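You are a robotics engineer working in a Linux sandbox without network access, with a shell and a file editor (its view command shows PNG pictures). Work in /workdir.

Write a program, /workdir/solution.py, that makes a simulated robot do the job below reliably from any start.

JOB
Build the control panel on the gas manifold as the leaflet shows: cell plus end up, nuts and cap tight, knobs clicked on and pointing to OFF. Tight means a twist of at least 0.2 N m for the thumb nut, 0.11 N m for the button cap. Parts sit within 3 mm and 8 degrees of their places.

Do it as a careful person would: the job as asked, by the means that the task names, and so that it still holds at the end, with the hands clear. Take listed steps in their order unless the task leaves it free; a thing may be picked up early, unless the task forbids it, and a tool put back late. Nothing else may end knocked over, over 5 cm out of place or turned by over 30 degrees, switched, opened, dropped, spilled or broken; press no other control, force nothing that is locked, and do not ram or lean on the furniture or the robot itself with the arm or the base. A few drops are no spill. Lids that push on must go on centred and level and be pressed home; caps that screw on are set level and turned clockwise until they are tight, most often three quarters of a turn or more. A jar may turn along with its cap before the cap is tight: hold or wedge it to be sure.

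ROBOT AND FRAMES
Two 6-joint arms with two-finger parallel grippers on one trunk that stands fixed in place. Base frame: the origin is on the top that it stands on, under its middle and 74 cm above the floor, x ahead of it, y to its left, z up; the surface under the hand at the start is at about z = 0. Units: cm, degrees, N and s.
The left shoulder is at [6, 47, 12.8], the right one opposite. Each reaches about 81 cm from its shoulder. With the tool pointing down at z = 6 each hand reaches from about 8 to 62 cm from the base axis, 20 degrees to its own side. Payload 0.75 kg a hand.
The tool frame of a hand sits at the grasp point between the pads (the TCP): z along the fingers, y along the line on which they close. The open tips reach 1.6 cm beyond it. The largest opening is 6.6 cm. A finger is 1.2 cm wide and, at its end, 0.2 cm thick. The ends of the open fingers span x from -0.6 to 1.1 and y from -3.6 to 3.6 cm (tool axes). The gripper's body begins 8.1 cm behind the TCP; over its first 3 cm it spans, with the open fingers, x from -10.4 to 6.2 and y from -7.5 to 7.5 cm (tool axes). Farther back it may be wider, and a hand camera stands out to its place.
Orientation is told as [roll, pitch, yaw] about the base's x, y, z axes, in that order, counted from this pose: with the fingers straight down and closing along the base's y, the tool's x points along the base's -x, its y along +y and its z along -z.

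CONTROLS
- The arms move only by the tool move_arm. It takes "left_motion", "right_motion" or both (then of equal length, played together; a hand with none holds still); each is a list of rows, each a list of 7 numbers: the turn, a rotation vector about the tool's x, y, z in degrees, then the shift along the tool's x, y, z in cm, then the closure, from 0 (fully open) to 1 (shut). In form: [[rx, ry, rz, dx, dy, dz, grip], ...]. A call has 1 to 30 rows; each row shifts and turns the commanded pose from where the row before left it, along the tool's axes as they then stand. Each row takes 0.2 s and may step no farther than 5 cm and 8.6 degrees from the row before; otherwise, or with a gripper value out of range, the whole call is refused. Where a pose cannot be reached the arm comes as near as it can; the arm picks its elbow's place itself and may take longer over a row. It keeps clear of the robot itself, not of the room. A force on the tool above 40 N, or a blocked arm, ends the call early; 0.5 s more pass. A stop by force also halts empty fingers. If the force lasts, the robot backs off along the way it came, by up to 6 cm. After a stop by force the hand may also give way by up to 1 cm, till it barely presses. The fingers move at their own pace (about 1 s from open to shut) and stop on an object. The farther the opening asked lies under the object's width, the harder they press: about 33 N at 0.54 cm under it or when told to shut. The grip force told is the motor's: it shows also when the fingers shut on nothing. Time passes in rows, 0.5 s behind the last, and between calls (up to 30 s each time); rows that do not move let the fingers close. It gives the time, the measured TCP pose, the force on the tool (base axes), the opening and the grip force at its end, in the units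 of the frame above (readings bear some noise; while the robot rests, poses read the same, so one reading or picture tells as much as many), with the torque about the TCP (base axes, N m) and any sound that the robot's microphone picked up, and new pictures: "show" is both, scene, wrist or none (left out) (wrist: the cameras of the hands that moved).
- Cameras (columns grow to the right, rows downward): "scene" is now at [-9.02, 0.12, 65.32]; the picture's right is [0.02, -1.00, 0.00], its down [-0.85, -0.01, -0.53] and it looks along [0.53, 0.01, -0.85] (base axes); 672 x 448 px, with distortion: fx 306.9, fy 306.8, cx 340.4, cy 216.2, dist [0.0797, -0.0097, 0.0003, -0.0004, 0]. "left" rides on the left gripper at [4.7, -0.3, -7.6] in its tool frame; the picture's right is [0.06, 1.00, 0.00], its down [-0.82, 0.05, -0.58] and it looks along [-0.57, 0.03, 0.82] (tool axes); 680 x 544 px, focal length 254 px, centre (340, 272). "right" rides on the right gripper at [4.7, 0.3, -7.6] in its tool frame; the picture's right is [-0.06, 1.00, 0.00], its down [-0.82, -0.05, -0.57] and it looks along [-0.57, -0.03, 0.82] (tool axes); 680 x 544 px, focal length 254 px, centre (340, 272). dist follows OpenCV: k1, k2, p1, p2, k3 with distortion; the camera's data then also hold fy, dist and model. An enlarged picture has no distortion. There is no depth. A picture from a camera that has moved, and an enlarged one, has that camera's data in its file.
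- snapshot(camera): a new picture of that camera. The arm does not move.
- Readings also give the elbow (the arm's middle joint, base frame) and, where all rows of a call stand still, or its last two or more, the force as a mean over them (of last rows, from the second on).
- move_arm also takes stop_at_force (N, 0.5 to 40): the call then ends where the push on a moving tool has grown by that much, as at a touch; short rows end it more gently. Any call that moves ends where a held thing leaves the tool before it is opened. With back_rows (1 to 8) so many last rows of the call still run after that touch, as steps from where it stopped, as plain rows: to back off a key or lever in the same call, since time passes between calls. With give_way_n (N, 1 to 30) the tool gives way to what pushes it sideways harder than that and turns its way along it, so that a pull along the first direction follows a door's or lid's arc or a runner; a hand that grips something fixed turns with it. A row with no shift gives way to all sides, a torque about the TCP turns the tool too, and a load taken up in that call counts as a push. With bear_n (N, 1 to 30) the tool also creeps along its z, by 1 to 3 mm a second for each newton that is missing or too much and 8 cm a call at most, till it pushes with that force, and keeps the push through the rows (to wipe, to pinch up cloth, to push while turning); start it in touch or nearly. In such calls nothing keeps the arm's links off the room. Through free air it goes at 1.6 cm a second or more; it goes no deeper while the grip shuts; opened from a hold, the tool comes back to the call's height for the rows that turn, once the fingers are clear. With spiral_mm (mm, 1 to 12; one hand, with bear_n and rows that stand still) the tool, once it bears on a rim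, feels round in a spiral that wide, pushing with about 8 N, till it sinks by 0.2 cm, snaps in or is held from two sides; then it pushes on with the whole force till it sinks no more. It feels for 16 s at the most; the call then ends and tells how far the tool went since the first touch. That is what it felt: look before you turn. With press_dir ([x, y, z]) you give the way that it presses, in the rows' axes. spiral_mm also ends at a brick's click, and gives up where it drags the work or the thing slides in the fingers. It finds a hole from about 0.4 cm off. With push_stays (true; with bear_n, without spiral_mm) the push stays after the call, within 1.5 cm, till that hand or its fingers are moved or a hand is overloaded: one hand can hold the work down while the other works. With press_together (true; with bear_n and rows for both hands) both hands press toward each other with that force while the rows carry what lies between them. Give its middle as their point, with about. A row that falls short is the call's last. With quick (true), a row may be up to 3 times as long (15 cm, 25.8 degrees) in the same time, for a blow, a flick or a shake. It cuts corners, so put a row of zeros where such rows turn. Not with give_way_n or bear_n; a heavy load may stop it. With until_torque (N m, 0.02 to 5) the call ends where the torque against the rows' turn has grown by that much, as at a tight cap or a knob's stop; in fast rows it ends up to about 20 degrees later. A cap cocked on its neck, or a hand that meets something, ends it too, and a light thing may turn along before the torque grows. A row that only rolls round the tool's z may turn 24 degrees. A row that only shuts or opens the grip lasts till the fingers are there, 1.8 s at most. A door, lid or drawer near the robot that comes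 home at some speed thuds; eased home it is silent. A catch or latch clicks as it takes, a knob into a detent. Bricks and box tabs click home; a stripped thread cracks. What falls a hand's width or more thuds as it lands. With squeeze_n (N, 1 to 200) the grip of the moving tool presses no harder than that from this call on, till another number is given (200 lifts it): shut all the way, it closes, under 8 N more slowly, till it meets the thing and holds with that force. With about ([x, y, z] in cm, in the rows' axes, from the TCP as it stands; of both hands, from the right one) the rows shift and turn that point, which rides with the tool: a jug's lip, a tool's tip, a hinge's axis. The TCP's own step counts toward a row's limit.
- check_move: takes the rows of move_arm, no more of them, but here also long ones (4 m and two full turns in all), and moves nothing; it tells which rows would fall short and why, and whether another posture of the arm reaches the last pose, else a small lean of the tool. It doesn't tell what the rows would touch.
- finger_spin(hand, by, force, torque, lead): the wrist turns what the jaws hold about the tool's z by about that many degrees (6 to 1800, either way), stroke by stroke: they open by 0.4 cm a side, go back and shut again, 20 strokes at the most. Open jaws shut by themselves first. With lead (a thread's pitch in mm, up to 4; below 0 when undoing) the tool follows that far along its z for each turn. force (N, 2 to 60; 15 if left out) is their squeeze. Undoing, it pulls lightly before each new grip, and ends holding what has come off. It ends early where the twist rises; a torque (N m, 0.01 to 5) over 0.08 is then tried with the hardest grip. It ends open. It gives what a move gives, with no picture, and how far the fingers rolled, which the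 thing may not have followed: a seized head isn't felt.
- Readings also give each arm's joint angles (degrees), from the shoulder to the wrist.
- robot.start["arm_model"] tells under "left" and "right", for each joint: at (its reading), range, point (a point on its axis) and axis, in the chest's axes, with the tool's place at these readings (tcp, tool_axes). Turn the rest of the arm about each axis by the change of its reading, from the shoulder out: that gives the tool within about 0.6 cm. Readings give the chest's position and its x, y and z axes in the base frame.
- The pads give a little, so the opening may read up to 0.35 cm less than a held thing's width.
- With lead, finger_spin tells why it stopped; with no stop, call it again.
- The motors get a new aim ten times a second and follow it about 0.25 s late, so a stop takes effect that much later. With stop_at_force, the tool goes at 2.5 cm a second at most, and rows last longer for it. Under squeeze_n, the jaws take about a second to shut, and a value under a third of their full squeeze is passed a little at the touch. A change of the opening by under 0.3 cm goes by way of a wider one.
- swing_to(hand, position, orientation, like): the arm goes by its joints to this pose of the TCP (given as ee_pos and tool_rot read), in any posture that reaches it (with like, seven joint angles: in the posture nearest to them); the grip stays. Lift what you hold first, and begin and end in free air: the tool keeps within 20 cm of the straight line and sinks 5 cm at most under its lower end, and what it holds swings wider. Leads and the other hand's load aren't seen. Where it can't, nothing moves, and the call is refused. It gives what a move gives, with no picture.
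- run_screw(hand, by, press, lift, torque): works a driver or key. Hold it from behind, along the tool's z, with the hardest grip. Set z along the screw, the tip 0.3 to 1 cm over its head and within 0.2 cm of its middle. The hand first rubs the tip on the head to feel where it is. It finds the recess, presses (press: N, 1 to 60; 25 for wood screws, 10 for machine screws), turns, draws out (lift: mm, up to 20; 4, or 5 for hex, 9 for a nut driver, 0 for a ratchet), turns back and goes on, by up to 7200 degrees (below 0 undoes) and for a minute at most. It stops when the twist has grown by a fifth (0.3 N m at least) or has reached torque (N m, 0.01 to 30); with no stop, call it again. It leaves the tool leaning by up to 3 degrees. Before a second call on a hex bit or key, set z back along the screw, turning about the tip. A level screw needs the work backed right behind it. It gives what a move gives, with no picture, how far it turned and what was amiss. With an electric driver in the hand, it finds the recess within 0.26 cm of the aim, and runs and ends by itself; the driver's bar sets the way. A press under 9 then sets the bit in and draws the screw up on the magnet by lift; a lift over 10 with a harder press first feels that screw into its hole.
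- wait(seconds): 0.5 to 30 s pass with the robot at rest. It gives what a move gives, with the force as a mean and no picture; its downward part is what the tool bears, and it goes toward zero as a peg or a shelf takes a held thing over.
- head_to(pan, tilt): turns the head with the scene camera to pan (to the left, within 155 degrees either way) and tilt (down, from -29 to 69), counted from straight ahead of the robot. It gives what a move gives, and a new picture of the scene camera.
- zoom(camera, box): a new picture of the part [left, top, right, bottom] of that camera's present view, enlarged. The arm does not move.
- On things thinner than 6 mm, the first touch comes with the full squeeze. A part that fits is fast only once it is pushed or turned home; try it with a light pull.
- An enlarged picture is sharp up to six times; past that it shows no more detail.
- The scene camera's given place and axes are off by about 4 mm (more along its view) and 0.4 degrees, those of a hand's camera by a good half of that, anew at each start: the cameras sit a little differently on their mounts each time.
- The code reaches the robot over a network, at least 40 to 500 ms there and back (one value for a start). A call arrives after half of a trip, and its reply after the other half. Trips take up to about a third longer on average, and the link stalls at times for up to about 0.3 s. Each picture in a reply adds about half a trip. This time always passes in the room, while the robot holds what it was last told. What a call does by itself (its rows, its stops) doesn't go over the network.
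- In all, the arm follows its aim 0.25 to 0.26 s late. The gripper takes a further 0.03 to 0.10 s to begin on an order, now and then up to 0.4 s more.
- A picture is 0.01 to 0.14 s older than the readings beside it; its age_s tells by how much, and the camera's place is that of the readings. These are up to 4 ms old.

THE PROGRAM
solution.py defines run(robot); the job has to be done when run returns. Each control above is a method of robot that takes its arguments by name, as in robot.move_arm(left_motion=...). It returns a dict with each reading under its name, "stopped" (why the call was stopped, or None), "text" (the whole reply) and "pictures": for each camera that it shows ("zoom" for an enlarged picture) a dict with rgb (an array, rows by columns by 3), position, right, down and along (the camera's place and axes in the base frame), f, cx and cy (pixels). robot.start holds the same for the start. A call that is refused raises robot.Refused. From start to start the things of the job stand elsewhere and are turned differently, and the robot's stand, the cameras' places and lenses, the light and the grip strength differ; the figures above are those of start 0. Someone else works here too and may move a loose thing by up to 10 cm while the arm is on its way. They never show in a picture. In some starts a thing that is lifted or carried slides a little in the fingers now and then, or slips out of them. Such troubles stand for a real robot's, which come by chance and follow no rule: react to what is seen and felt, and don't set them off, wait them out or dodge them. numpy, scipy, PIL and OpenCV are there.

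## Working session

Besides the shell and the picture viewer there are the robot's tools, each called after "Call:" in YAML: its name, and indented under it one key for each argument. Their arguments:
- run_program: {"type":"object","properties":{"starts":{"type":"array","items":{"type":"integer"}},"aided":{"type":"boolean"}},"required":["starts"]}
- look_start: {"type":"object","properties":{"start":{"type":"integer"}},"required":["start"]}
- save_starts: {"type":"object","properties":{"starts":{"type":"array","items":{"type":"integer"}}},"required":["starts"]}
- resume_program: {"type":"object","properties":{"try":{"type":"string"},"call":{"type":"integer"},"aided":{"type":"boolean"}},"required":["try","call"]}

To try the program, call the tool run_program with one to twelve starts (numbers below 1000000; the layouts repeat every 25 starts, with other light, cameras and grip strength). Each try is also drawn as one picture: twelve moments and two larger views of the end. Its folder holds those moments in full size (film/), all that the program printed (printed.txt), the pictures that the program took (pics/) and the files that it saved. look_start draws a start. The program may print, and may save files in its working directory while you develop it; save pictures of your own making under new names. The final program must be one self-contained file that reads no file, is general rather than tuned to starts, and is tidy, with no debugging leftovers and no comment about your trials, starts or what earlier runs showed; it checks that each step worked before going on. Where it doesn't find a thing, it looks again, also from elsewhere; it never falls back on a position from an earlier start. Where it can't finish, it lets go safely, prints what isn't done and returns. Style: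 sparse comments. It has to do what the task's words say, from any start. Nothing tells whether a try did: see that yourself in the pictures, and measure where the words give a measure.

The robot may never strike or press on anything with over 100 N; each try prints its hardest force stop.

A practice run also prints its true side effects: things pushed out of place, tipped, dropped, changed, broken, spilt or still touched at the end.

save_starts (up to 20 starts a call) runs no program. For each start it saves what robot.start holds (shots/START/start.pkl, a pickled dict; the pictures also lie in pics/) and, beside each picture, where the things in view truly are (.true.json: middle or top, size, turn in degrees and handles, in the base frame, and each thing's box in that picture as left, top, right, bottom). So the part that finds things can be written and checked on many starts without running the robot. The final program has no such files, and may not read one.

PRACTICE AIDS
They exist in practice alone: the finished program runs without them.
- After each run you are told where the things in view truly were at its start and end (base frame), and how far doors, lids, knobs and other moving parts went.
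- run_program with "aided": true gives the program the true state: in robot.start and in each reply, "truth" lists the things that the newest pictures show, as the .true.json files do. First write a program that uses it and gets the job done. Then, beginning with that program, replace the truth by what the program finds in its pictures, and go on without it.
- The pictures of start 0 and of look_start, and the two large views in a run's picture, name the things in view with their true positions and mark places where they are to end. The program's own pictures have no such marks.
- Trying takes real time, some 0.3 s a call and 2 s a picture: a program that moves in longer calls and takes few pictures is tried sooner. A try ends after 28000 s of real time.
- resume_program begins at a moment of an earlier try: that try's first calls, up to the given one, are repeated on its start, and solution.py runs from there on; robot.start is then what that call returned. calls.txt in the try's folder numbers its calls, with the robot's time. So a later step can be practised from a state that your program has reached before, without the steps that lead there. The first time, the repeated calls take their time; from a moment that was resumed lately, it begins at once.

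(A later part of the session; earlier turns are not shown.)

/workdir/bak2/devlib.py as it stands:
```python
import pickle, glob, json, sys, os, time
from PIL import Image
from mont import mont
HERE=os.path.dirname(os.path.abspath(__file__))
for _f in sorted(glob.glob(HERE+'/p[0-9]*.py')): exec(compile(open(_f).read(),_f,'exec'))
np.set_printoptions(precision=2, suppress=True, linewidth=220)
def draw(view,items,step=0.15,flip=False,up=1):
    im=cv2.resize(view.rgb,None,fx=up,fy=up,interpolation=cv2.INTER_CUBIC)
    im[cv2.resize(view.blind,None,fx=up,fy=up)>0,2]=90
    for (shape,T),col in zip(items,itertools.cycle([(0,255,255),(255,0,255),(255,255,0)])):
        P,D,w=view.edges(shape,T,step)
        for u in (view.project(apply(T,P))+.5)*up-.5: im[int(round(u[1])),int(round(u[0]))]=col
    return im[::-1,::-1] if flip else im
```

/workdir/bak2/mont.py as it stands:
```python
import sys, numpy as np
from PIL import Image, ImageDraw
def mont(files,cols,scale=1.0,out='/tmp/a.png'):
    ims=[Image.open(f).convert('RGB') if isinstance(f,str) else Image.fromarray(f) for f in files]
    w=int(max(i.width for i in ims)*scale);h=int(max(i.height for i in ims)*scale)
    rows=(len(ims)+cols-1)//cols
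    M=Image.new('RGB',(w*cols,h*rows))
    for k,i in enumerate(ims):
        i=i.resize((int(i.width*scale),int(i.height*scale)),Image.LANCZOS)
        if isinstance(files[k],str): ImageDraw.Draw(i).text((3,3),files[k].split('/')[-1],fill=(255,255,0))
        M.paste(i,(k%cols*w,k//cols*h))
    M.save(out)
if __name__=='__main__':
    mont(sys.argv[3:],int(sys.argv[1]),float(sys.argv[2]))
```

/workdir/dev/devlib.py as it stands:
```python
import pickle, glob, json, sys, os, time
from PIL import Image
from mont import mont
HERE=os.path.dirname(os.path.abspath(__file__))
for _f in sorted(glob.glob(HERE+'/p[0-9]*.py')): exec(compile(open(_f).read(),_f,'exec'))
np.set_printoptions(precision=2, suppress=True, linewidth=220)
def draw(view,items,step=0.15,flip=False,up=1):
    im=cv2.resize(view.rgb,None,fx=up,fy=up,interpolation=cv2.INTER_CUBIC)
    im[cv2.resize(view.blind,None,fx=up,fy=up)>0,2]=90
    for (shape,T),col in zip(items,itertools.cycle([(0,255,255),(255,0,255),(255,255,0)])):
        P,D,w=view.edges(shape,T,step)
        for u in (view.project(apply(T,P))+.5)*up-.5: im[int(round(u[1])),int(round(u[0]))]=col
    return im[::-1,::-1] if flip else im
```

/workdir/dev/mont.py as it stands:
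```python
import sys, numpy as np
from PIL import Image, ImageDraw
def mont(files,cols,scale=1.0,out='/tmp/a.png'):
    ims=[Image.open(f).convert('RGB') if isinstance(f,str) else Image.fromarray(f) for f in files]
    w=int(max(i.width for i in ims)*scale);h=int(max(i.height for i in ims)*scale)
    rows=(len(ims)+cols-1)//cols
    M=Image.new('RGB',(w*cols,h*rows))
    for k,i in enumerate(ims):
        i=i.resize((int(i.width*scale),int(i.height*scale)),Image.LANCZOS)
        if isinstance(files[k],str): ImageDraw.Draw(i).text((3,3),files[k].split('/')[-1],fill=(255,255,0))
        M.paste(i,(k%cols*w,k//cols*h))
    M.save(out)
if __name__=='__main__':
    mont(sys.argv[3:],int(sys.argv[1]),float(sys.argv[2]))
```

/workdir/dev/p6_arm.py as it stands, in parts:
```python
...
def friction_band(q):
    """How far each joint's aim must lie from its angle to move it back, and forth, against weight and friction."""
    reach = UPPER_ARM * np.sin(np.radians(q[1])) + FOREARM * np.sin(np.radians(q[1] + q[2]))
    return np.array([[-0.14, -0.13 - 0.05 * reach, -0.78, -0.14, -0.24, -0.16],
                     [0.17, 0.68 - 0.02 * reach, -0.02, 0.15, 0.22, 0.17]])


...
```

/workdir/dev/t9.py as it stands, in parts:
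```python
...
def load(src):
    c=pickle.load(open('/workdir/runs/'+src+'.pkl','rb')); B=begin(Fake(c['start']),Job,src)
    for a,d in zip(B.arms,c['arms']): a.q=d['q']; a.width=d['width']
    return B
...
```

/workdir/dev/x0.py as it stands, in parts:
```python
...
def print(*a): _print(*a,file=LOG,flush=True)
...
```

```bash
cd /workdir/dev; cat > t29.py <<'EOF'
from devlib import *
import sys
for run in sys.argv[1:]:
    print(run)
    last=None
    for f in sorted(glob.glob(f'../runs/{run}/ck_*.pkl'),key=lambda s:int(s.split('_')[-1][:-4])):
        c=pickle.load(open(f,'rb'))
        o=[]
        for a in c['arms']:
            b=friction_band(a['q']); lead=a['aim']-a['q']; e=lead-np.where(a['way']<0,b[0],b[1])
            o.append('%s %s'%('K' if a['aim_known'] else '-',e.round(1)))
        print(c['n'],len(c['fitted']),*o)
EOF
python3 t29.py 025_start36 025_start7
```

```text
025_start36
60 0 K [ 0.  -0.2  0.1  0.  -0.2 -0.1] K [ 0.1 -0.1 -0.2 -0.3  0.4  0.5]
91 1 K [-0.2  0.1 -0.  -0.2 -0.2 -0.1] K [ 0.6 -0.  -0.1 -0.2  0.   0.6]
123 2 K [ 0.1  0.1  0.4 -0.2 -0.5 -0.1] K [-0.   0.3 -0.1 -0.1 -0.4 -0.1]
159 3 - [-0.2  1.5 -0.4  0.2  0.4  0. ] K [ 0.1 -0.3  1.   0.  -0.7  0.2]
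183 3 K [-0.1 -0.2  0.3 -0.2 -0.3 -0.1] K [-0.1  0.4 -0.2 -0.5 -0.7  0.2]
215 4 K [-0.2  0.2 -0.3 -0.2  0.1 -0.3] K [-0.3 -0.7  0.7  0.  -0.2  0.1]
295 5 - [-0.2  1.4 -0.  -0.1  0.1  0.1] K [-0.3 -0.7  0.7  0.  -0.2  0.1]
383 6 K [-0.1 -0.1  0.2 -0.2 -0.1 -0.2] - [-0.1  1.   0.2 -0.3 -0.1  0.5]
407 6 K [-0.1 -0.1  0.2 -0.2 -0.1 -0.2] K [-0.2  0.1 -0.1 -0.2 -0.2 -0.1]
521 7 - [-0.3  0.7  0.4 -0.2 -0.2  0.3] K [ 0.  -0.3  0.  -0.1  0.1  0. ]
556 8 K [-0.1 -0.3  0.3 -0.2 -0.  -0.1] K [ 0.  -0.3  0.  -0.1  0.1  0. ]
593 9 K [-0.1  0.1  0.2 -0.2 -0.4 -0.1] K [ 0.  -0.3  0.  -0.1  0.1  0. ]
628 10 K [-0.1  0.4 -0.1 -0.1 -0.2 -0. ] K [ 0.  -0.3  0.  -0.1  0.1  0. ]
663 11 K [-0.2 -0.   0.7 -0.1 -1.  -0.2] K [ 0.  -0.3  0.  -0.1  0.1  0. ]
702 12 K [-0.2  0.4  0.4  0.1 -0.9 -0.3] K [ 0.  -0.3  0.  -0.1  0.1  0. ]
734 13 K [-0.2  0.   1.  -0.1 -1.  -0.3] K [ 0.  -0.3  0.  -0.1  0.1  0. ]
788 13 K [-0.5 -0.4  1.7  0.1 -1.1 -0.6] K [ 0.  -0.3  0.  -0.1  0.1  0. ]
809 14 K [-0.2  0.2  1.1 -0.2 -1.2 -0.2] K [ 0.  -0.3  0.  -0.1  0.1  0. ]
944 14 K [ 0.1  0.6  1.5  0.1 -2.1 -0.3] K [ 0.  -0.3  0.  -0.1  0.1  0. ]
1012 15 K [ 0.1  0.6  1.5  0.1 -2.1 -0.3] K [-0.1 -0.1 -0.3  0.2 -0.1  0. ]
1065 16 K [ 0.1  0.6  1.5  0.1 -2.1 -0.3] K [-0.4 -0.3  0.4  0.1 -0.5 -0.8]
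025_start7
45 0 K [-0.2 -0.1  0.2 -0.1 -0.  -0.3] K [-0.2  0.1  0.1  0.2 -0.1 -0.4]
80 1 K [-0.2 -0.1  0.2 -0.1 -0.  -0.3] K [-0.1  0.   0.2 -0.  -0.3 -0.2]
117 2 K [-0.2 -0.1  0.2 -0.1 -0.  -0.3] K [-0.1 -0.3  0.9 -0.3 -0.5  0.1]
120 2 K [-0.2 -0.1  0.2 -0.1 -0.  -0.3] K [ 0.1 -0.1  0.6 -0.2 -0.5  0.3]
166 2 K [-0.   0.1  0.5  0.3 -0.2 -0.2] K [-0.3 -0.3  0.8 -0.1 -0.4 -0.4]
196 3 K [-0.2 -0.2 -0.  -0.4 -0.   0.4] K [-0.3 -0.3  0.8 -0.1 -0.4 -0.4]
234 4 - [-0.2  1.1  0.4 -0.  -0.1  0.1] K [-0.3 -0.3  0.8 -0.1 -0.4 -0.4]
252 4 K [ 0.1  0.   0.  -0.3 -0.1  0.3] K [-0.1 -0.7  0.7 -0.1 -0.1 -0. ]
301 5 K [-0.2  0.2 -0.8  0.1  0.4 -0.1] K [-0.1 -0.7  0.7 -0.1 -0.1 -0. ]
377 6 K [-0.6 -0.4  0.  -0.2 -0.1 -0.7] - [-0.3  1.   0.3 -0.1  0.2  0.2]
398 6 K [-0.6 -0.4  0.  -0.2 -0.1 -0.7] K [-0.1 -0.1  0.3 -0.2 -0.1 -0. ]
487 7 - [-0.3  1.   0.5  0.  -0.1  0.8] K [-0.1 -0.   0.1 -0.1 -0.3  0. ]
525 8 K [-0.3 -0.3  0.8 -0.1 -0.8 -0.3] K [-0.1 -0.   0.1 -0.1 -0.3  0. ]
562 9 K [-0.1  0.1  0.3 -0.1 -0.5  0.2] K [-0.1 -0.   0.1 -0.1 -0.3  0. ]
597 10 K [-0.2  0.4  0.3 -0.1 -0.7  0.2] K [-0.1 -0.   0.1 -0.1 -0.3  0. ]
636 11 K [-0.2  0.5  0.5  0.  -0.7 -0.1] K [-0.1 -0.   0.1 -0.1 -0.3  0. ]
670 12 K [-0.2  0.8  0.3  0.  -0.5 -0. ] K [-0.1 -0.   0.1 -0.1 -0.3  0. ]
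705 13 K [-0.2  0.2  0.8  0.  -1.  -0.2] K [-0.1 -0.   0.1 -0.1 -0.3  0. ]
751 14 K [-0.2  0.4  0.4  0.1 -0.8 -0.2] K [-0.1 -0.   0.1 -0.1 -0.3  0. ]
792 15 K [-0.2  0.4  0.3 -0.  -0.6 -0.1] K [-0.1 -0.   0.1 -0.1 -0.3  0. ]
848 16 K [-0.4 -0.4  1.5  0.2 -1.3 -0.3] K [-0.1  0.2 -0.1 -0.1 -0.4  0.2]
862 16 K [-0.4 -0.4  1.5  0.2 -1.3 -0.3] K [-0.1 -0.2 -0.1 -0.1 -0.  -0. ]
874 16 K [-0.4 -0.4  1.5  0.2 -1.3 -0.3] K [ 0.2  0.  -0.1  0.1 -0.   0.1]
```

```bash
cd /workdir/dev; cat > t28.py <<'EOF'
from devlib import *
import pickle
D=pickle.load(open('../runs/026_start36/data.pkl','rb'))
np.set_printoptions(precision=2,suppress=True,linewidth=200)
for s,q,aim,known,f,t,tt,load in D:
    if s=='right': print('%.0f'%tt,known,q.round(),aim-q,f)
EOF
python3 t28.py; grep -n "" ../runs/026_start36/calls.txt | tail -52 | cut -c1-150 | head -20
```

```text
1301 True [ 84. -20. 129.   2.  73. -37.] [ 0.34 -0.08 -0.04  0.16  0.22  0.32] [-0.4  0.3  1.5]
1304 True [ 83. -15. 135.   2.  63. -37.] [ 0.25  0.08 -0.17  0.18  0.25  0.34] [-0.2  0.3  2.6]
1306 True [ 83. -12. 137.   2.  57. -37.] [ 0.48 -0.09 -0.01  0.08  0.27  0.22] [0.2 0.  2.2]
1307 True [ 83. -12. 137.   2.  57. -37.] [ 0.18 -0.27 -0.07  0.41  0.48 -0.47] [ 0.6 -0.3  0.7]
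1308 True [ 83. -12. 137.   2.  57. -37.] [ 0.35 -1.53 -0.06  0.37  0.35  0.01] [-0.8  1.2 -0.9]
1309 True [ 83. -12. 137.   2.  57. -37.] [ 0.52 -1.74 -0.06  0.2  -0.14  0.61] [-0.1  1.8 -0.8]
1310 True [ 82. -13. 137.   2.  57. -38.] [ 0.87 -1.42 -0.12 -0.    0.32  1.19] [-0.8  1.7  0.5]
1312 True [ 82. -15. 135.   2.  62. -38.] [ 0.79 -1.86 -0.88 -0.08  0.68  1.12] [ 0.3  1.3 -2.8]
1317 True [52. 41. 48.  0. 92. -8.] [-0.03 -0.26 -1.36  0.14  0.84  0.32] [-4.1 -4.9 -1.7]
1320 True [52. 38. 53.  1. 90. -9.] [ 0.05 -3.05  0.17  0.38 -0.04 -0.11] [3.8 5.  1.9]
1321 True [52. 38. 53.  1. 90. -9.] [ 0.15 -2.87  0.02  0.24  0.57 -0.15] [ 2.4  3.8 -0.3]
1324 True [52. 38. 59.  1. 83. -8.] [ 0.12 -0.26 -0.31  0.14  0.14 -0.04] [0.4 0.3 1.2]
1325 True [52. 38. 60.  1. 83. -8.] [ 0.12 -0.28 -0.17  0.25  0.09 -0.21] [1.1 1.  2.2]
1326 True [52. 38. 60.  1. 83. -8.] [ 0.13 -0.29 -0.3   0.2   0.17 -0.26] [-0.1  0.2  1. ]
1328 True [52. 39. 60.  1. 83. -8.] [ 0.16 -0.44  0.16  0.13 -0.35 -0.22] [-0.5 -0.1  7.2]
1329 True [52. 39. 60.  1. 83. -9.] [ 0.02 -0.78 -0.12  0.01 -0.03  0.11] [-2.1 -1.6  0.1]
1330 True [52. 39. 58.  1. 85. -9.] [ 0.14 -2.85 -0.37  0.12  0.1   0.16] [ 0.9  0.7 -0.6]
1333 True [52. 41. 48.  1. 92. -8.] [ 0.48 -0.64 -0.6   0.18  0.19  0.14] [-2.1 -4.5 -1.8]
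1335 True [52. 38. 53.  1. 90. -9.] [ 0.29 -2.85  0.13  0.02 -0.02 -0.08] [3.9 5.5 0.9]
1338 True [52. 38. 59.  1. 84. -9.] [ 0.12 -0.54  0.15  0.16 -0.32  0.16] [-0.6 -0.3  0.8]
1340 True [52. 38. 59.  1. 83. -9.] [ 0.14 -0.55 -0.15  0.42 -0.04  0.02] [-0.1  0.5  1.4]
1341 True [51. 39. 59.  2. 84. -9.] [ 0.25 -0.63 -0.08  0.16 -0.21  0.35] [-0.8 -1.5  0.7]
1342 True [51. 39. 59.  2. 83. -9.] [ 0.24 -0.62  0.27  0.14 -0.52  0.31] [0.1 0.  1.5]
1343 True [51. 39. 60.  2. 83. -9.] [ 0.22 -0.55  0.14  0.21 -0.2   0.3 ] [-0.6  0.8  1.7]
1344 True [51. 39. 60.  2. 82. -9.] [ 0.22 -0.52  0.26  0.2  -0.21  0.21] [1.3 0.6 3.6]
1345 True [51. 39. 60.  2. 82. -9.] [ 0.24 -0.47  0.64  0.09 -0.55  0.15] [-0.7  0.3 13. ]
1347 True [51. 39. 60.  2. 82. -9.] [ 0.05 -0.66 -0.33 -0.01  0.15  0.04] [-0.4  1.   4.3]
1348 True [51. 39. 58.  2. 84. -9.] [ 0.14 -2.97 -0.57  0.13  0.23  0.16] [ 0.2  0.3 -2.9]
1350 True [52. 41. 49.  1. 91. -9.] [ 0.44 -0.34 -0.93  0.03  0.22  0.19] [-2.5 -4.  -1.4]
1353 True [51. 37. 54.  1. 89. -9.] [-0.05 -2.83  0.21  0.46 -0.25 -0.02] [3.4 5.  0.5]
1356 True [51. 38. 59.  2. 83. -9.] [ 0.23 -0.58  0.59  0.34 -0.61  0.06] [1.  0.2 1.6]
1358 True [52. 38. 60.  2. 83. -9.] [ 0.2  -0.54  0.11  0.43  0.32 -0.33] [ 0.  -0.2  0.5]
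1359 True [52. 38. 60.  2. 83. -9.] [ 0.21 -0.59  0.07  0.17 -0.17 -0.12] [0.2 0.6 2.1]
1360 True [51. 38. 60.  2. 82. -9.] [ 0.27 -0.54  0.09 -0.09 -0.12  0.44] [-0.5 -0.6  0.7]
1361 True [51. 38. 61.  2. 81. -9.] [ 0.26 -0.49 -0.02  0.27  0.13  0.12] [1.8 0.7 0.9]
1362 True [51. 38. 61.  2. 81. -9.] [ 0.27 -0.45  0.23  0.19 -0.18 -0.26] [1.  0.2 7.1]
1363 True [51. 38. 61.  2. 82. -9.] [ 0.07 -0.77 -0.13  0.04 -0.23  0.05] [-2.4 -4.  -2. ]
1365 True [51. 38. 59.  2. 84. -9.] [ 0.21 -2.65 -0.66  0.19 -0.09  0.1 ] [-0.1 -0.4 -2.2]
1366 True [51. 37. 56.  2. 87. -9.] [ 0.26 -2.45 -1.07  0.12  0.28  0.14] [-0.4 -0.4 -2.7]
1369 True [57. 24. 93.  1. 63. -3.] [ 0.   -0.51  0.59  0.07 -0.32  0.02] [0.7 0.  0.3]
1371 True [57. 24. 94.  1. 62. -3.] [ 0.13 -0.39  0.4   0.39 -0.26  0.15] [0.5 1.  1.1]
829:829 1308.3 s move_arm
830:830 1309.3 s move_arm
831:831 1310.4 s move_arm
832:832 1312.0 s move_arm
833:833 1312.1 s zoom
834:834 1317.3 s move_arm
835:835 1317.5 s zoom
836:836 1317.8 s zoom
837:837 1319.9 s move_arm
838:838 1321.0 s move_arm
839:839 1324.1 s move_arm
840:840 1324.2 s zoom
841:841 1325.4 s move_arm
842:842 1326.5 s move_arm
843:843 1327.5 s move_arm
844:844 1327.7 s zoom
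845:845 1329.0 s move_arm
846:846 1330.5 s move_arm
847:847 1332.8 s move_arm
848:848 1332.9 s zoom
```

```bash
cd /workdir/dev; for s in 25 28; do awk '/PLAN button/{on=1} on' ../runs/025_start$s/log.txt | grep -v -E "^ck|LOOSE|scene| look | site |locate" | cut -c1-150 | head -64; echo; done
```

```text
1829.9     PLAN button cap right [ 59.14 -35.86   1.17] 1.0 -> (array([ 27.9, -17.5,   0. ]), np.float64(1.0)) cost 5.7 width 3.15 lean 8
1844.3     grip [-0.09  0.   -0.14] 3.06 33.1 [-1.8 -0.3  3.2]
1845.8 #243 hand 0.98 [ 0.09 -0.01  0.1   0.22 -0.16 -0.21] 3.06
1851.4 #244 hand 0.98 [-0.01 -0.    0.01  0.1  -0.2  -0.11] 3.06
1860.4     lowered [ 0.16  0.3  -0.22 -0.17 -0.03 -0.29] [-0.7 -0.7  6.9] 5
1865.9     PLAN button cap right [ 27.54 -17.39   1.02] 1.0 -> None cost 0.5 width 3.15 lean 0
1879.9     grip [-0.06  0.02 -0.16] 2.97 32.6 [0.6 0.1 6.7]
1881.4 #248 hand 0.98 [ 0.05  0.01  0.04  0.09 -0.56  0.05] 2.97
1887.4 #249 hand 0.99 [-0.02 -0.    0.01  0.   -0.21  0.03] 2.97
1897.0 #251 hand 0.99 [ 0.    0.   -0.   -0.1   0.07  0.01] 2.97
1897.0     hover [-0.05 -0.26 -1.03 -0.26  0.13  0.06] [-0.2  0.6  0.6]
1907.7     lowered [-0.01  0.09  0.63  0.02 -0.23  0.03] [-0.1  0.2 13.3] 8
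1907.7 #252 hand 0.98 [ 0.01  0.01 -0.01 -0.23  0.21 -0.02] 2.97
1907.7     inserted button cap [-0.    0.08  0.64 -0.25 -0.38  0.05] []
1910.7     relaxed 0.64 [-0.18  0.11  1.2  -0.62  0.06  0.12] [-1.3 -2.  -1. ]
1915.0     stroke 0 150 -0.0 False [-0.18  0.39  2.54] 2.97
1930.1     stroke 1 -109 0.0 True [-0.68  0.22  0.91] 3.0
1944.8     wrench 24 0.03 []
1948.2     stroke 2 148 0.03 False [ 0.14 -0.19  1.8 ] 3.0
1960.9     stroke 3 149 0.01 False [ 0.14 -0.09  1.42] 3.09
1972.0     stroke 4 149 0.02 True [ 0.18 -0.08  1.34] 3.12
1984.7     wrench 24 0.01 []
1988.1     stroke 5 149 0.02 True [ 0.17 -0.15  1.28] 3.06
2005.2     wrench 24 0.02 []
2009.7     stroke 6 149 0.03 True [ 0.21 -0.13  1.83] 3.0
2027.0     wrench 24 0.05 []
2030.3     stroke 7 149 -0.03 True [ 0.18 -0.11  1.24] 3.03
2046.7     wrench 24 0.03 []
2046.7     TROUBLE the button cap does not get tight
2079.0     PLAN button cap right [ 40.39 -12.96   6.7 ] 1.0 -> None cost 0.9 width 3.15 lean 0
2093.4     grip [-0.02 -0.03 -0.16] 3.06 33.3 [-0.7 -1.   4.7]
2094.5     lowered [-0.02  0.04 -0.27  0.3  -0.14 -0.  ] [-2.  -1.3 10.6] 1
2094.5 #259 hand 0.97 [ 0.07  0.    0.05 -0.08  0.32 -0.01] 3.06
2094.5     inserted button cap [-0.07 -0.   -0.31  0.12  0.14  0.  ] []
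2096.3     relaxed -0.31 [-0.1  -0.05 -0.31 -0.02  0.15  0.  ] [-1.  -1.7  0. ]
2099.0     stroke 0 150 -0.03 False [-0.03 -0.13  0.84] 3.06
2112.2     stroke 1 150 0.02 False [-0.   -0.17  1.56] 3.09
2128.6     stroke 2 149 0.02 False [-0.01 -0.1   1.54] 3.03
2142.7     stroke 3 149 0.03 False [ 0.   -0.05  1.41] 3.06
2155.9     stroke 4 150 0.02 True [-0.01 -0.13  1.73] 3.12
2169.9     wrench 24 0.03 []
2174.0     stroke 5 149 0.09 True [-0.01 -0.18  1.56] 3.06
2187.9     wrench 24 0.02 []
2191.7     stroke 6 149 0.04 True [-0.05 -0.24  1.47] 3.03
2204.4     wrench 24 0.04 []
2208.2     stroke 7 150 0.02 True [-0.03 -0.16  1.41] 3.03
2222.0     wrench 24 0.02 []
2222.0     TROUBLE the button cap does not get tight
2253.8     PLAN button cap right [ 40.47 -13.03   6.68] 1.0 -> None cost 1.7 width 3.15 lean 0
2270.5     grip [ 0.01  0.06 -0.18] 3.09 33.5 [-1.2 -0.7  0.2]
2272.8     lowered [ 0.04 -0.   -0.29  0.45 -0.21  0.  ] [-2.9 -1.8 10.6] 2
2272.8 #266 hand 0.95 [ 0.05  0.01  0.04 -0.13  0.16  0.02] 3.09
2272.8     inserted button cap [-0.01  0.01 -0.32  0.58 -0.06 -0.01] []
2274.8     relaxed -0.32 [-0.01 -0.05 -0.33  0.48 -0.05 -0.01] [0.  0.4 3.6]
2277.7     stroke 0 149 0.04 False [-0.07 -0.11  0.78] 3.09
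2291.3     stroke 1 150 -0.02 False [-0.08 -0.06  1.53] 3.09
2305.4     stroke 2 150 0.01 False [-0.07 -0.05  1.35] 3.03
2317.4     stroke 3 150 -0.0 False [-0.06  0.06  1.32] 3.06
2330.1     stroke 4 150 -0.0 True [-0.07  0.03  1.19] 3.12
2345.2     wrench 24 0.04 []
2348.5     stroke 5 150 0.02 True [-0.16 -0.12  1.75] 3.06
2362.3     wrench 24 0.05 []
2365.7     stroke 6 150 0.01 True [-0.16 -0.07  1.49] 3.06
2379.5     wrench 24 0.04 []

1278.2     PLAN button cap right [ 38.65 -44.69   1.17] 1.0 -> None cost 0.5 width 3.15 lean 0
1291.7     grip [-0.02 -0.11 -0.09] 3.03 33.3 [ 0.6 -0.2  0.6]
1293.2 #174 hand 0.97 [-0.05  0.01  0.05 -0.01 -0.91 -0.01] 3.03
1301.4 #175 hand 0.97 [-0.01 -0.    0.   -0.04 -0.16 -0.  ] 3.03
1306.5 #177 hand 0.97 [ 0.    0.   -0.   -0.03  0.    0.  ] 3.03
1306.5     hover [-0.17  0.08  0.28  0.07  0.21 -0.02] [0.2 0.5 0.7]
1314.2     lowered [ 0.05  0.11  0.56  0.23 -0.3   0.07] [-0.5 -0.4  9.3] 6
1314.2 #178 hand 0.97 [-0.    0.   -0.01 -0.18 -0.68 -0.03] 3.03
1314.2     inserted button cap [0.04 0.11 0.57 0.05 0.37 0.1 ] []
1315.8     relaxed 0.57 [0.07 0.13 0.55 0.05 0.28 0.1 ] [-0.5  1.  12.1]
1319.2     stroke 0 -43 -0.01 True [ 0.47 -0.22  1.72] 2.97
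1332.6     wrench 24 0.03 []
1336.7     stroke 1 149 0.05 False [ 0.04 -0.16  1.45] 3.09
1347.5     stroke 2 149 0.05 False [0.04 0.02 1.26] 3.12
1361.7     stroke 3 149 0.08 False [ 0.05 -0.05  1.46] 3.09
1373.4     stroke 4 149 0.05 True [ 0.06 -0.04  1.42] 3.03
1385.1     wrench 24 0.02 []
1388.4     stroke 5 149 0.02 True [ 0.04 -0.1   1.29] 3.0
1400.1     wrench 24 0.01 []
1403.4     stroke 6 149 -0.02 True [ 0.07 -0.1   1.29] 3.06
1415.3     wrench 24 0.01 []
1419.0     stroke 7 149 0.02 True [ 0.07 -0.22  1.27] 3.09
1430.7     wrench 24 0.02 []
1430.7     TROUBLE the button cap does not get tight
1463.9     PLAN button cap right [ 30.79 -17.82   6.68] 1.0 -> None cost 0.9 width 3.15 lean 1
1483.3     grip [ 0.05 -0.02 -0.04] 3.03 32.8 [ 3.2  1.7 -0.4]
1485.4     lowered [ 0.12  0.12 -0.26  0.81 -0.15 -0.3 ] [-3.  -6.4 16.8] 2
1485.4 #185 hand 0.98 [ 0.19  0.01  0.01 -0.06  1.05  0.02] 3.03
1485.4     inserted button cap [-0.02 -0.01 -0.28  0.11  0.62 -0.31] []
1487.1     relaxed -0.28 [-0.02 -0.02 -0.29  0.18  0.55 -0.21] [ 0.2  0.1 11.5]
1492.0     stroke 0 141 0.0 True [-0.04 -0.31  0.86] 2.97
1506.6     wrench 24 0.02 []
1510.7     stroke 1 127 0.01 True [-0.01 -0.23  1.57] 3.06
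1526.5     wrench 24 0.02 []
1529.8     stroke 2 149 -0.01 False [-0.05 -0.17  1.57] 3.06
1542.5     stroke 3 149 0.03 False [-0.01 -0.    1.53] 3.03
1554.6     stroke 4 149 -0.05 True [ 0.03 -0.01  1.53] 3.06
1566.5     wrench 24 0.03 []
1570.2     stroke 5 149 0.07 True [ 0.01 -0.21  1.54] 3.0
1582.3     wrench 24 0.01 []
1585.2     stroke 6 77 -0.01 True [ 0.09 -0.29  1.54] 3.03
1597.2     wrench 24 0.02 []
1601.3     stroke 7 149 0.02 True [ 0.03 -0.28  1.52] 3.09
1616.2     wrench 24 0.03 []
1616.2     TROUBLE the button cap does not get tight
1649.2     PLAN button cap right [ 30.84 -17.82   6.67] 1.0 -> None cost 1.7 width 3.15 lean 2
1663.6     grip [ 0.04 -0.05  0.05] 3.09 32.7 [-0.3  1.   5.7]
1664.6     lowered [-0.03  0.03 -0.25 -0.96  1.6   0.  ] [-1.8 -3.3 13.4] 1
1664.6 #192 hand 0.96 [-0.    0.01  0.05 -0.16 -0.8  -0.01] 3.09
1664.6     inserted button cap [-0.04  0.04 -0.3  -0.16  1.76  0.  ] []
1666.4     relaxed -0.3 [-0.04  0.02 -0.31 -0.25  1.76  0.  ] [-2.  -1.5  3.3]
1670.7     stroke 0 118 -0.01 True [ 0.07 -0.2   1.03] 3.09
1685.4     wrench 24 0.01 []
1688.6     stroke 1 149 -0.0 False [-0.01 -0.06  1.38] 3.09
1703.9     stroke 2 149 -0.01 False [-0.04 -0.04  1.54] 3.09
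1714.5     stroke 3 149 -0.01 False [-0.01 -0.07  1.45] 3.12
1726.2     stroke 4 149 -0.0 True [-0.03 -0.05  1.38] 3.15
1737.9     wrench 24 0.0 []
1741.5     stroke 5 149 0.06 True [ 0.02 -0.29  1.33] 3.09
1753.2     wrench 24 0.02 []
1756.5     stroke 6 149 0.01 True [ 0.02 -0.21  1.31] 3.06
1768.2     wrench 24 0.01 []
1771.8     stroke 7 149 0.04 True [ 0.04 -0.13  1.3 ] 3.06
1787.9     wrench 24 0.05 []
```

```bash
cd /workdir/dev; grep -h "fitted knob" ../runs/025_start*/log.txt | awk '{print $NF}' | tr -d ']' | sort -n | tr '\n' ' '; echo; for s in 30 33; do grep -B12 -E "fitted knob .* -?[3-9]\.[0-9]* *\]" ../runs/025_start$s/log.txt | grep -v -E "^ck|LOOSE|scene| look |locate" | cut -c1-150; echo; done; grep -h "fitted button" ../runs/025_start*/log.txt | cut -c1-100
```

```text
-1.78 -1.23 -1.22 -1.19 -1.02 -0.96 -0.94 -0.92 -0.88 -0.77 -0.74 -0.71 -0.69 -0.68 -0.67 -0.66 -0.64 -0.61 -0.51 -0.49 -0.34 -0.29 -0.26 -0.21 -0.21 -0.11 -0.09     0.03 0.04 0.04 0.08 0.17 0.28 0.31 0.36 0.61 0.62 0.63 0.87 1.22 1.36 2.03 3.48 4.38 
1178.9     inserted knob [-0.05  0.14  0.75 27.02 15.07 -2.41] []
1183.2     relaxed inf [-0.09  0.26  0.89 27.32 15.57 -2.41] [-1.5  3.8 -4.1]
1187.7 #141 hand 0.98 [-0.04  0.    0.04 -1.19 -1.45 -1.16] 3.4
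1187.7 #142 site 0.87 [-0.11  0.05  0.05 -0.14 -0.05 -0.14]
1193.4 #143 hand 0.96 [-0.   -0.    0.    0.17 -0.03  0.09] 3.4
1193.4     hover [ 0.04  0.06 -0.37  0.13 -0.55  0.43] [ 1.1 -0.3  1.1]
       call 778 move_arm {} {'heard': 'snap'}
1211.1     lowered [ 0.17 -0.28 -0.   -1.26 -0.55 -0.22] [-4.7  9.1 14.7] 16
1211.1 #144 hand 0.93 [ 0.07  0.   -0.08  2.82  2.69  2.68] 3.4
1211.1     inserted knob [ 0.12 -0.18  0.    1.    0.93 -4.1 ] ['snap']
1213.7     relaxed 0.0 [ 0.12 -0.11 -0.    1.24  1.32 -4.1 ] [ 1.3 -0.3  2.2]
1218.2 #145 site 0.81 [-0.08  0.05  0.05 -0.09 -0.12 -0.08]
1218.2 #146 fitted knob 0.88 [ 0.02 -0.02  0.04 -0.03  0.45  4.38]

1198.3     inserted knob [ 0.16 -0.34  1.16 16.77  0.75 -6.18] []
1202.5     relaxed inf [ 0.12 -0.27  1.5  16.95  0.87 -6.5 ] [ 1.5 -1.1  2.4]
1206.5 #151 hand 0.96 [-0.01  0.    0.01  0.29  0.19  0.28] 3.45
1206.5 #152 site 0.84 [ 0.02  0.04  0.1  -0.51  0.05 -0.19]
1212.1 #153 hand 0.96 [ 0.01 -0.   -0.02 -1.07  0.2  -0.95] 3.43
1212.1     hover [-0.02 -0.05 -0.32 -0.35 -0.31 -1.18] [-0.3 -0.8  2.2]
       call 795 move_arm {} {'heard': 'snap'}
1229.0     lowered [ 0.1  -0.19 -0.03 -0.59 -0.68  0.58] [-4.6  9.5 15.6] 15
1229.0 #154 hand 0.92 [ 0.09  0.   -0.11  3.79  2.74  3.29] 3.43
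1229.0     inserted knob [ 0.05 -0.06 -0.02  1.69  0.55 -4.52] ['snap']
1231.5     relaxed -0.02 [ 0.    0.06 -0.02  2.19  0.71 -4.39] [-0.1  0.   2.2]
1236.4 #155 site 0.74 [-0.05 -0.06  0.12 -0.12 -0.04  0.07]
1236.4 #156 fitted knob 0.92 [ 0.09  0.12 -0.01 -0.06 -0.04  3.48]

1891.0 #205 fitted button cap 0.92 [-0.   -0.1   0.06  0.43 -0.11 -0.  ]
2468.6 #275 fitted button cap 0.93 [-0.   -0.1   0.04  0.51 -0.5   0.  ]
1369.8 #165 fitted button cap 0.92 [-0.02 -0.03 -0.05  0.05  0.22 -0.  ]
2037.8 #208 fitted button cap 0.92 [ 0.07 -0.02  0.04  0.15  0.26 -0.  ]
1474.7 #178 fitted button cap 0.92 [ 0.06 -0.13  0.03  0.56  0.03 -0.  ]
1473.0 #192 fitted button cap 0.89 [ 0.03 -0.08  0.05  0.17  0.24 -0.  ]
1851.7 #211 fitted button cap 0.94 [-0.01  0.01 -0.16  0.3  -0.44 -0.  ]
1706.6 #219 fitted button cap 0.95 [-0.07 -0.11  0.05  0.55  0.14 -0.  ]
1411.9 #169 fitted button cap 0.91 [-0.02 -0.11  0.02  0.64  0.11 -0.  ]
1539.8 #182 fitted button cap 0.92 [ 0.09 -0.06  0.05  0.54 -0.2   0.  ]
1460.1 #183 fitted button cap 0.92 [ 0.09 -0.15  0.06  0.59  0.44 -0.  ]
```

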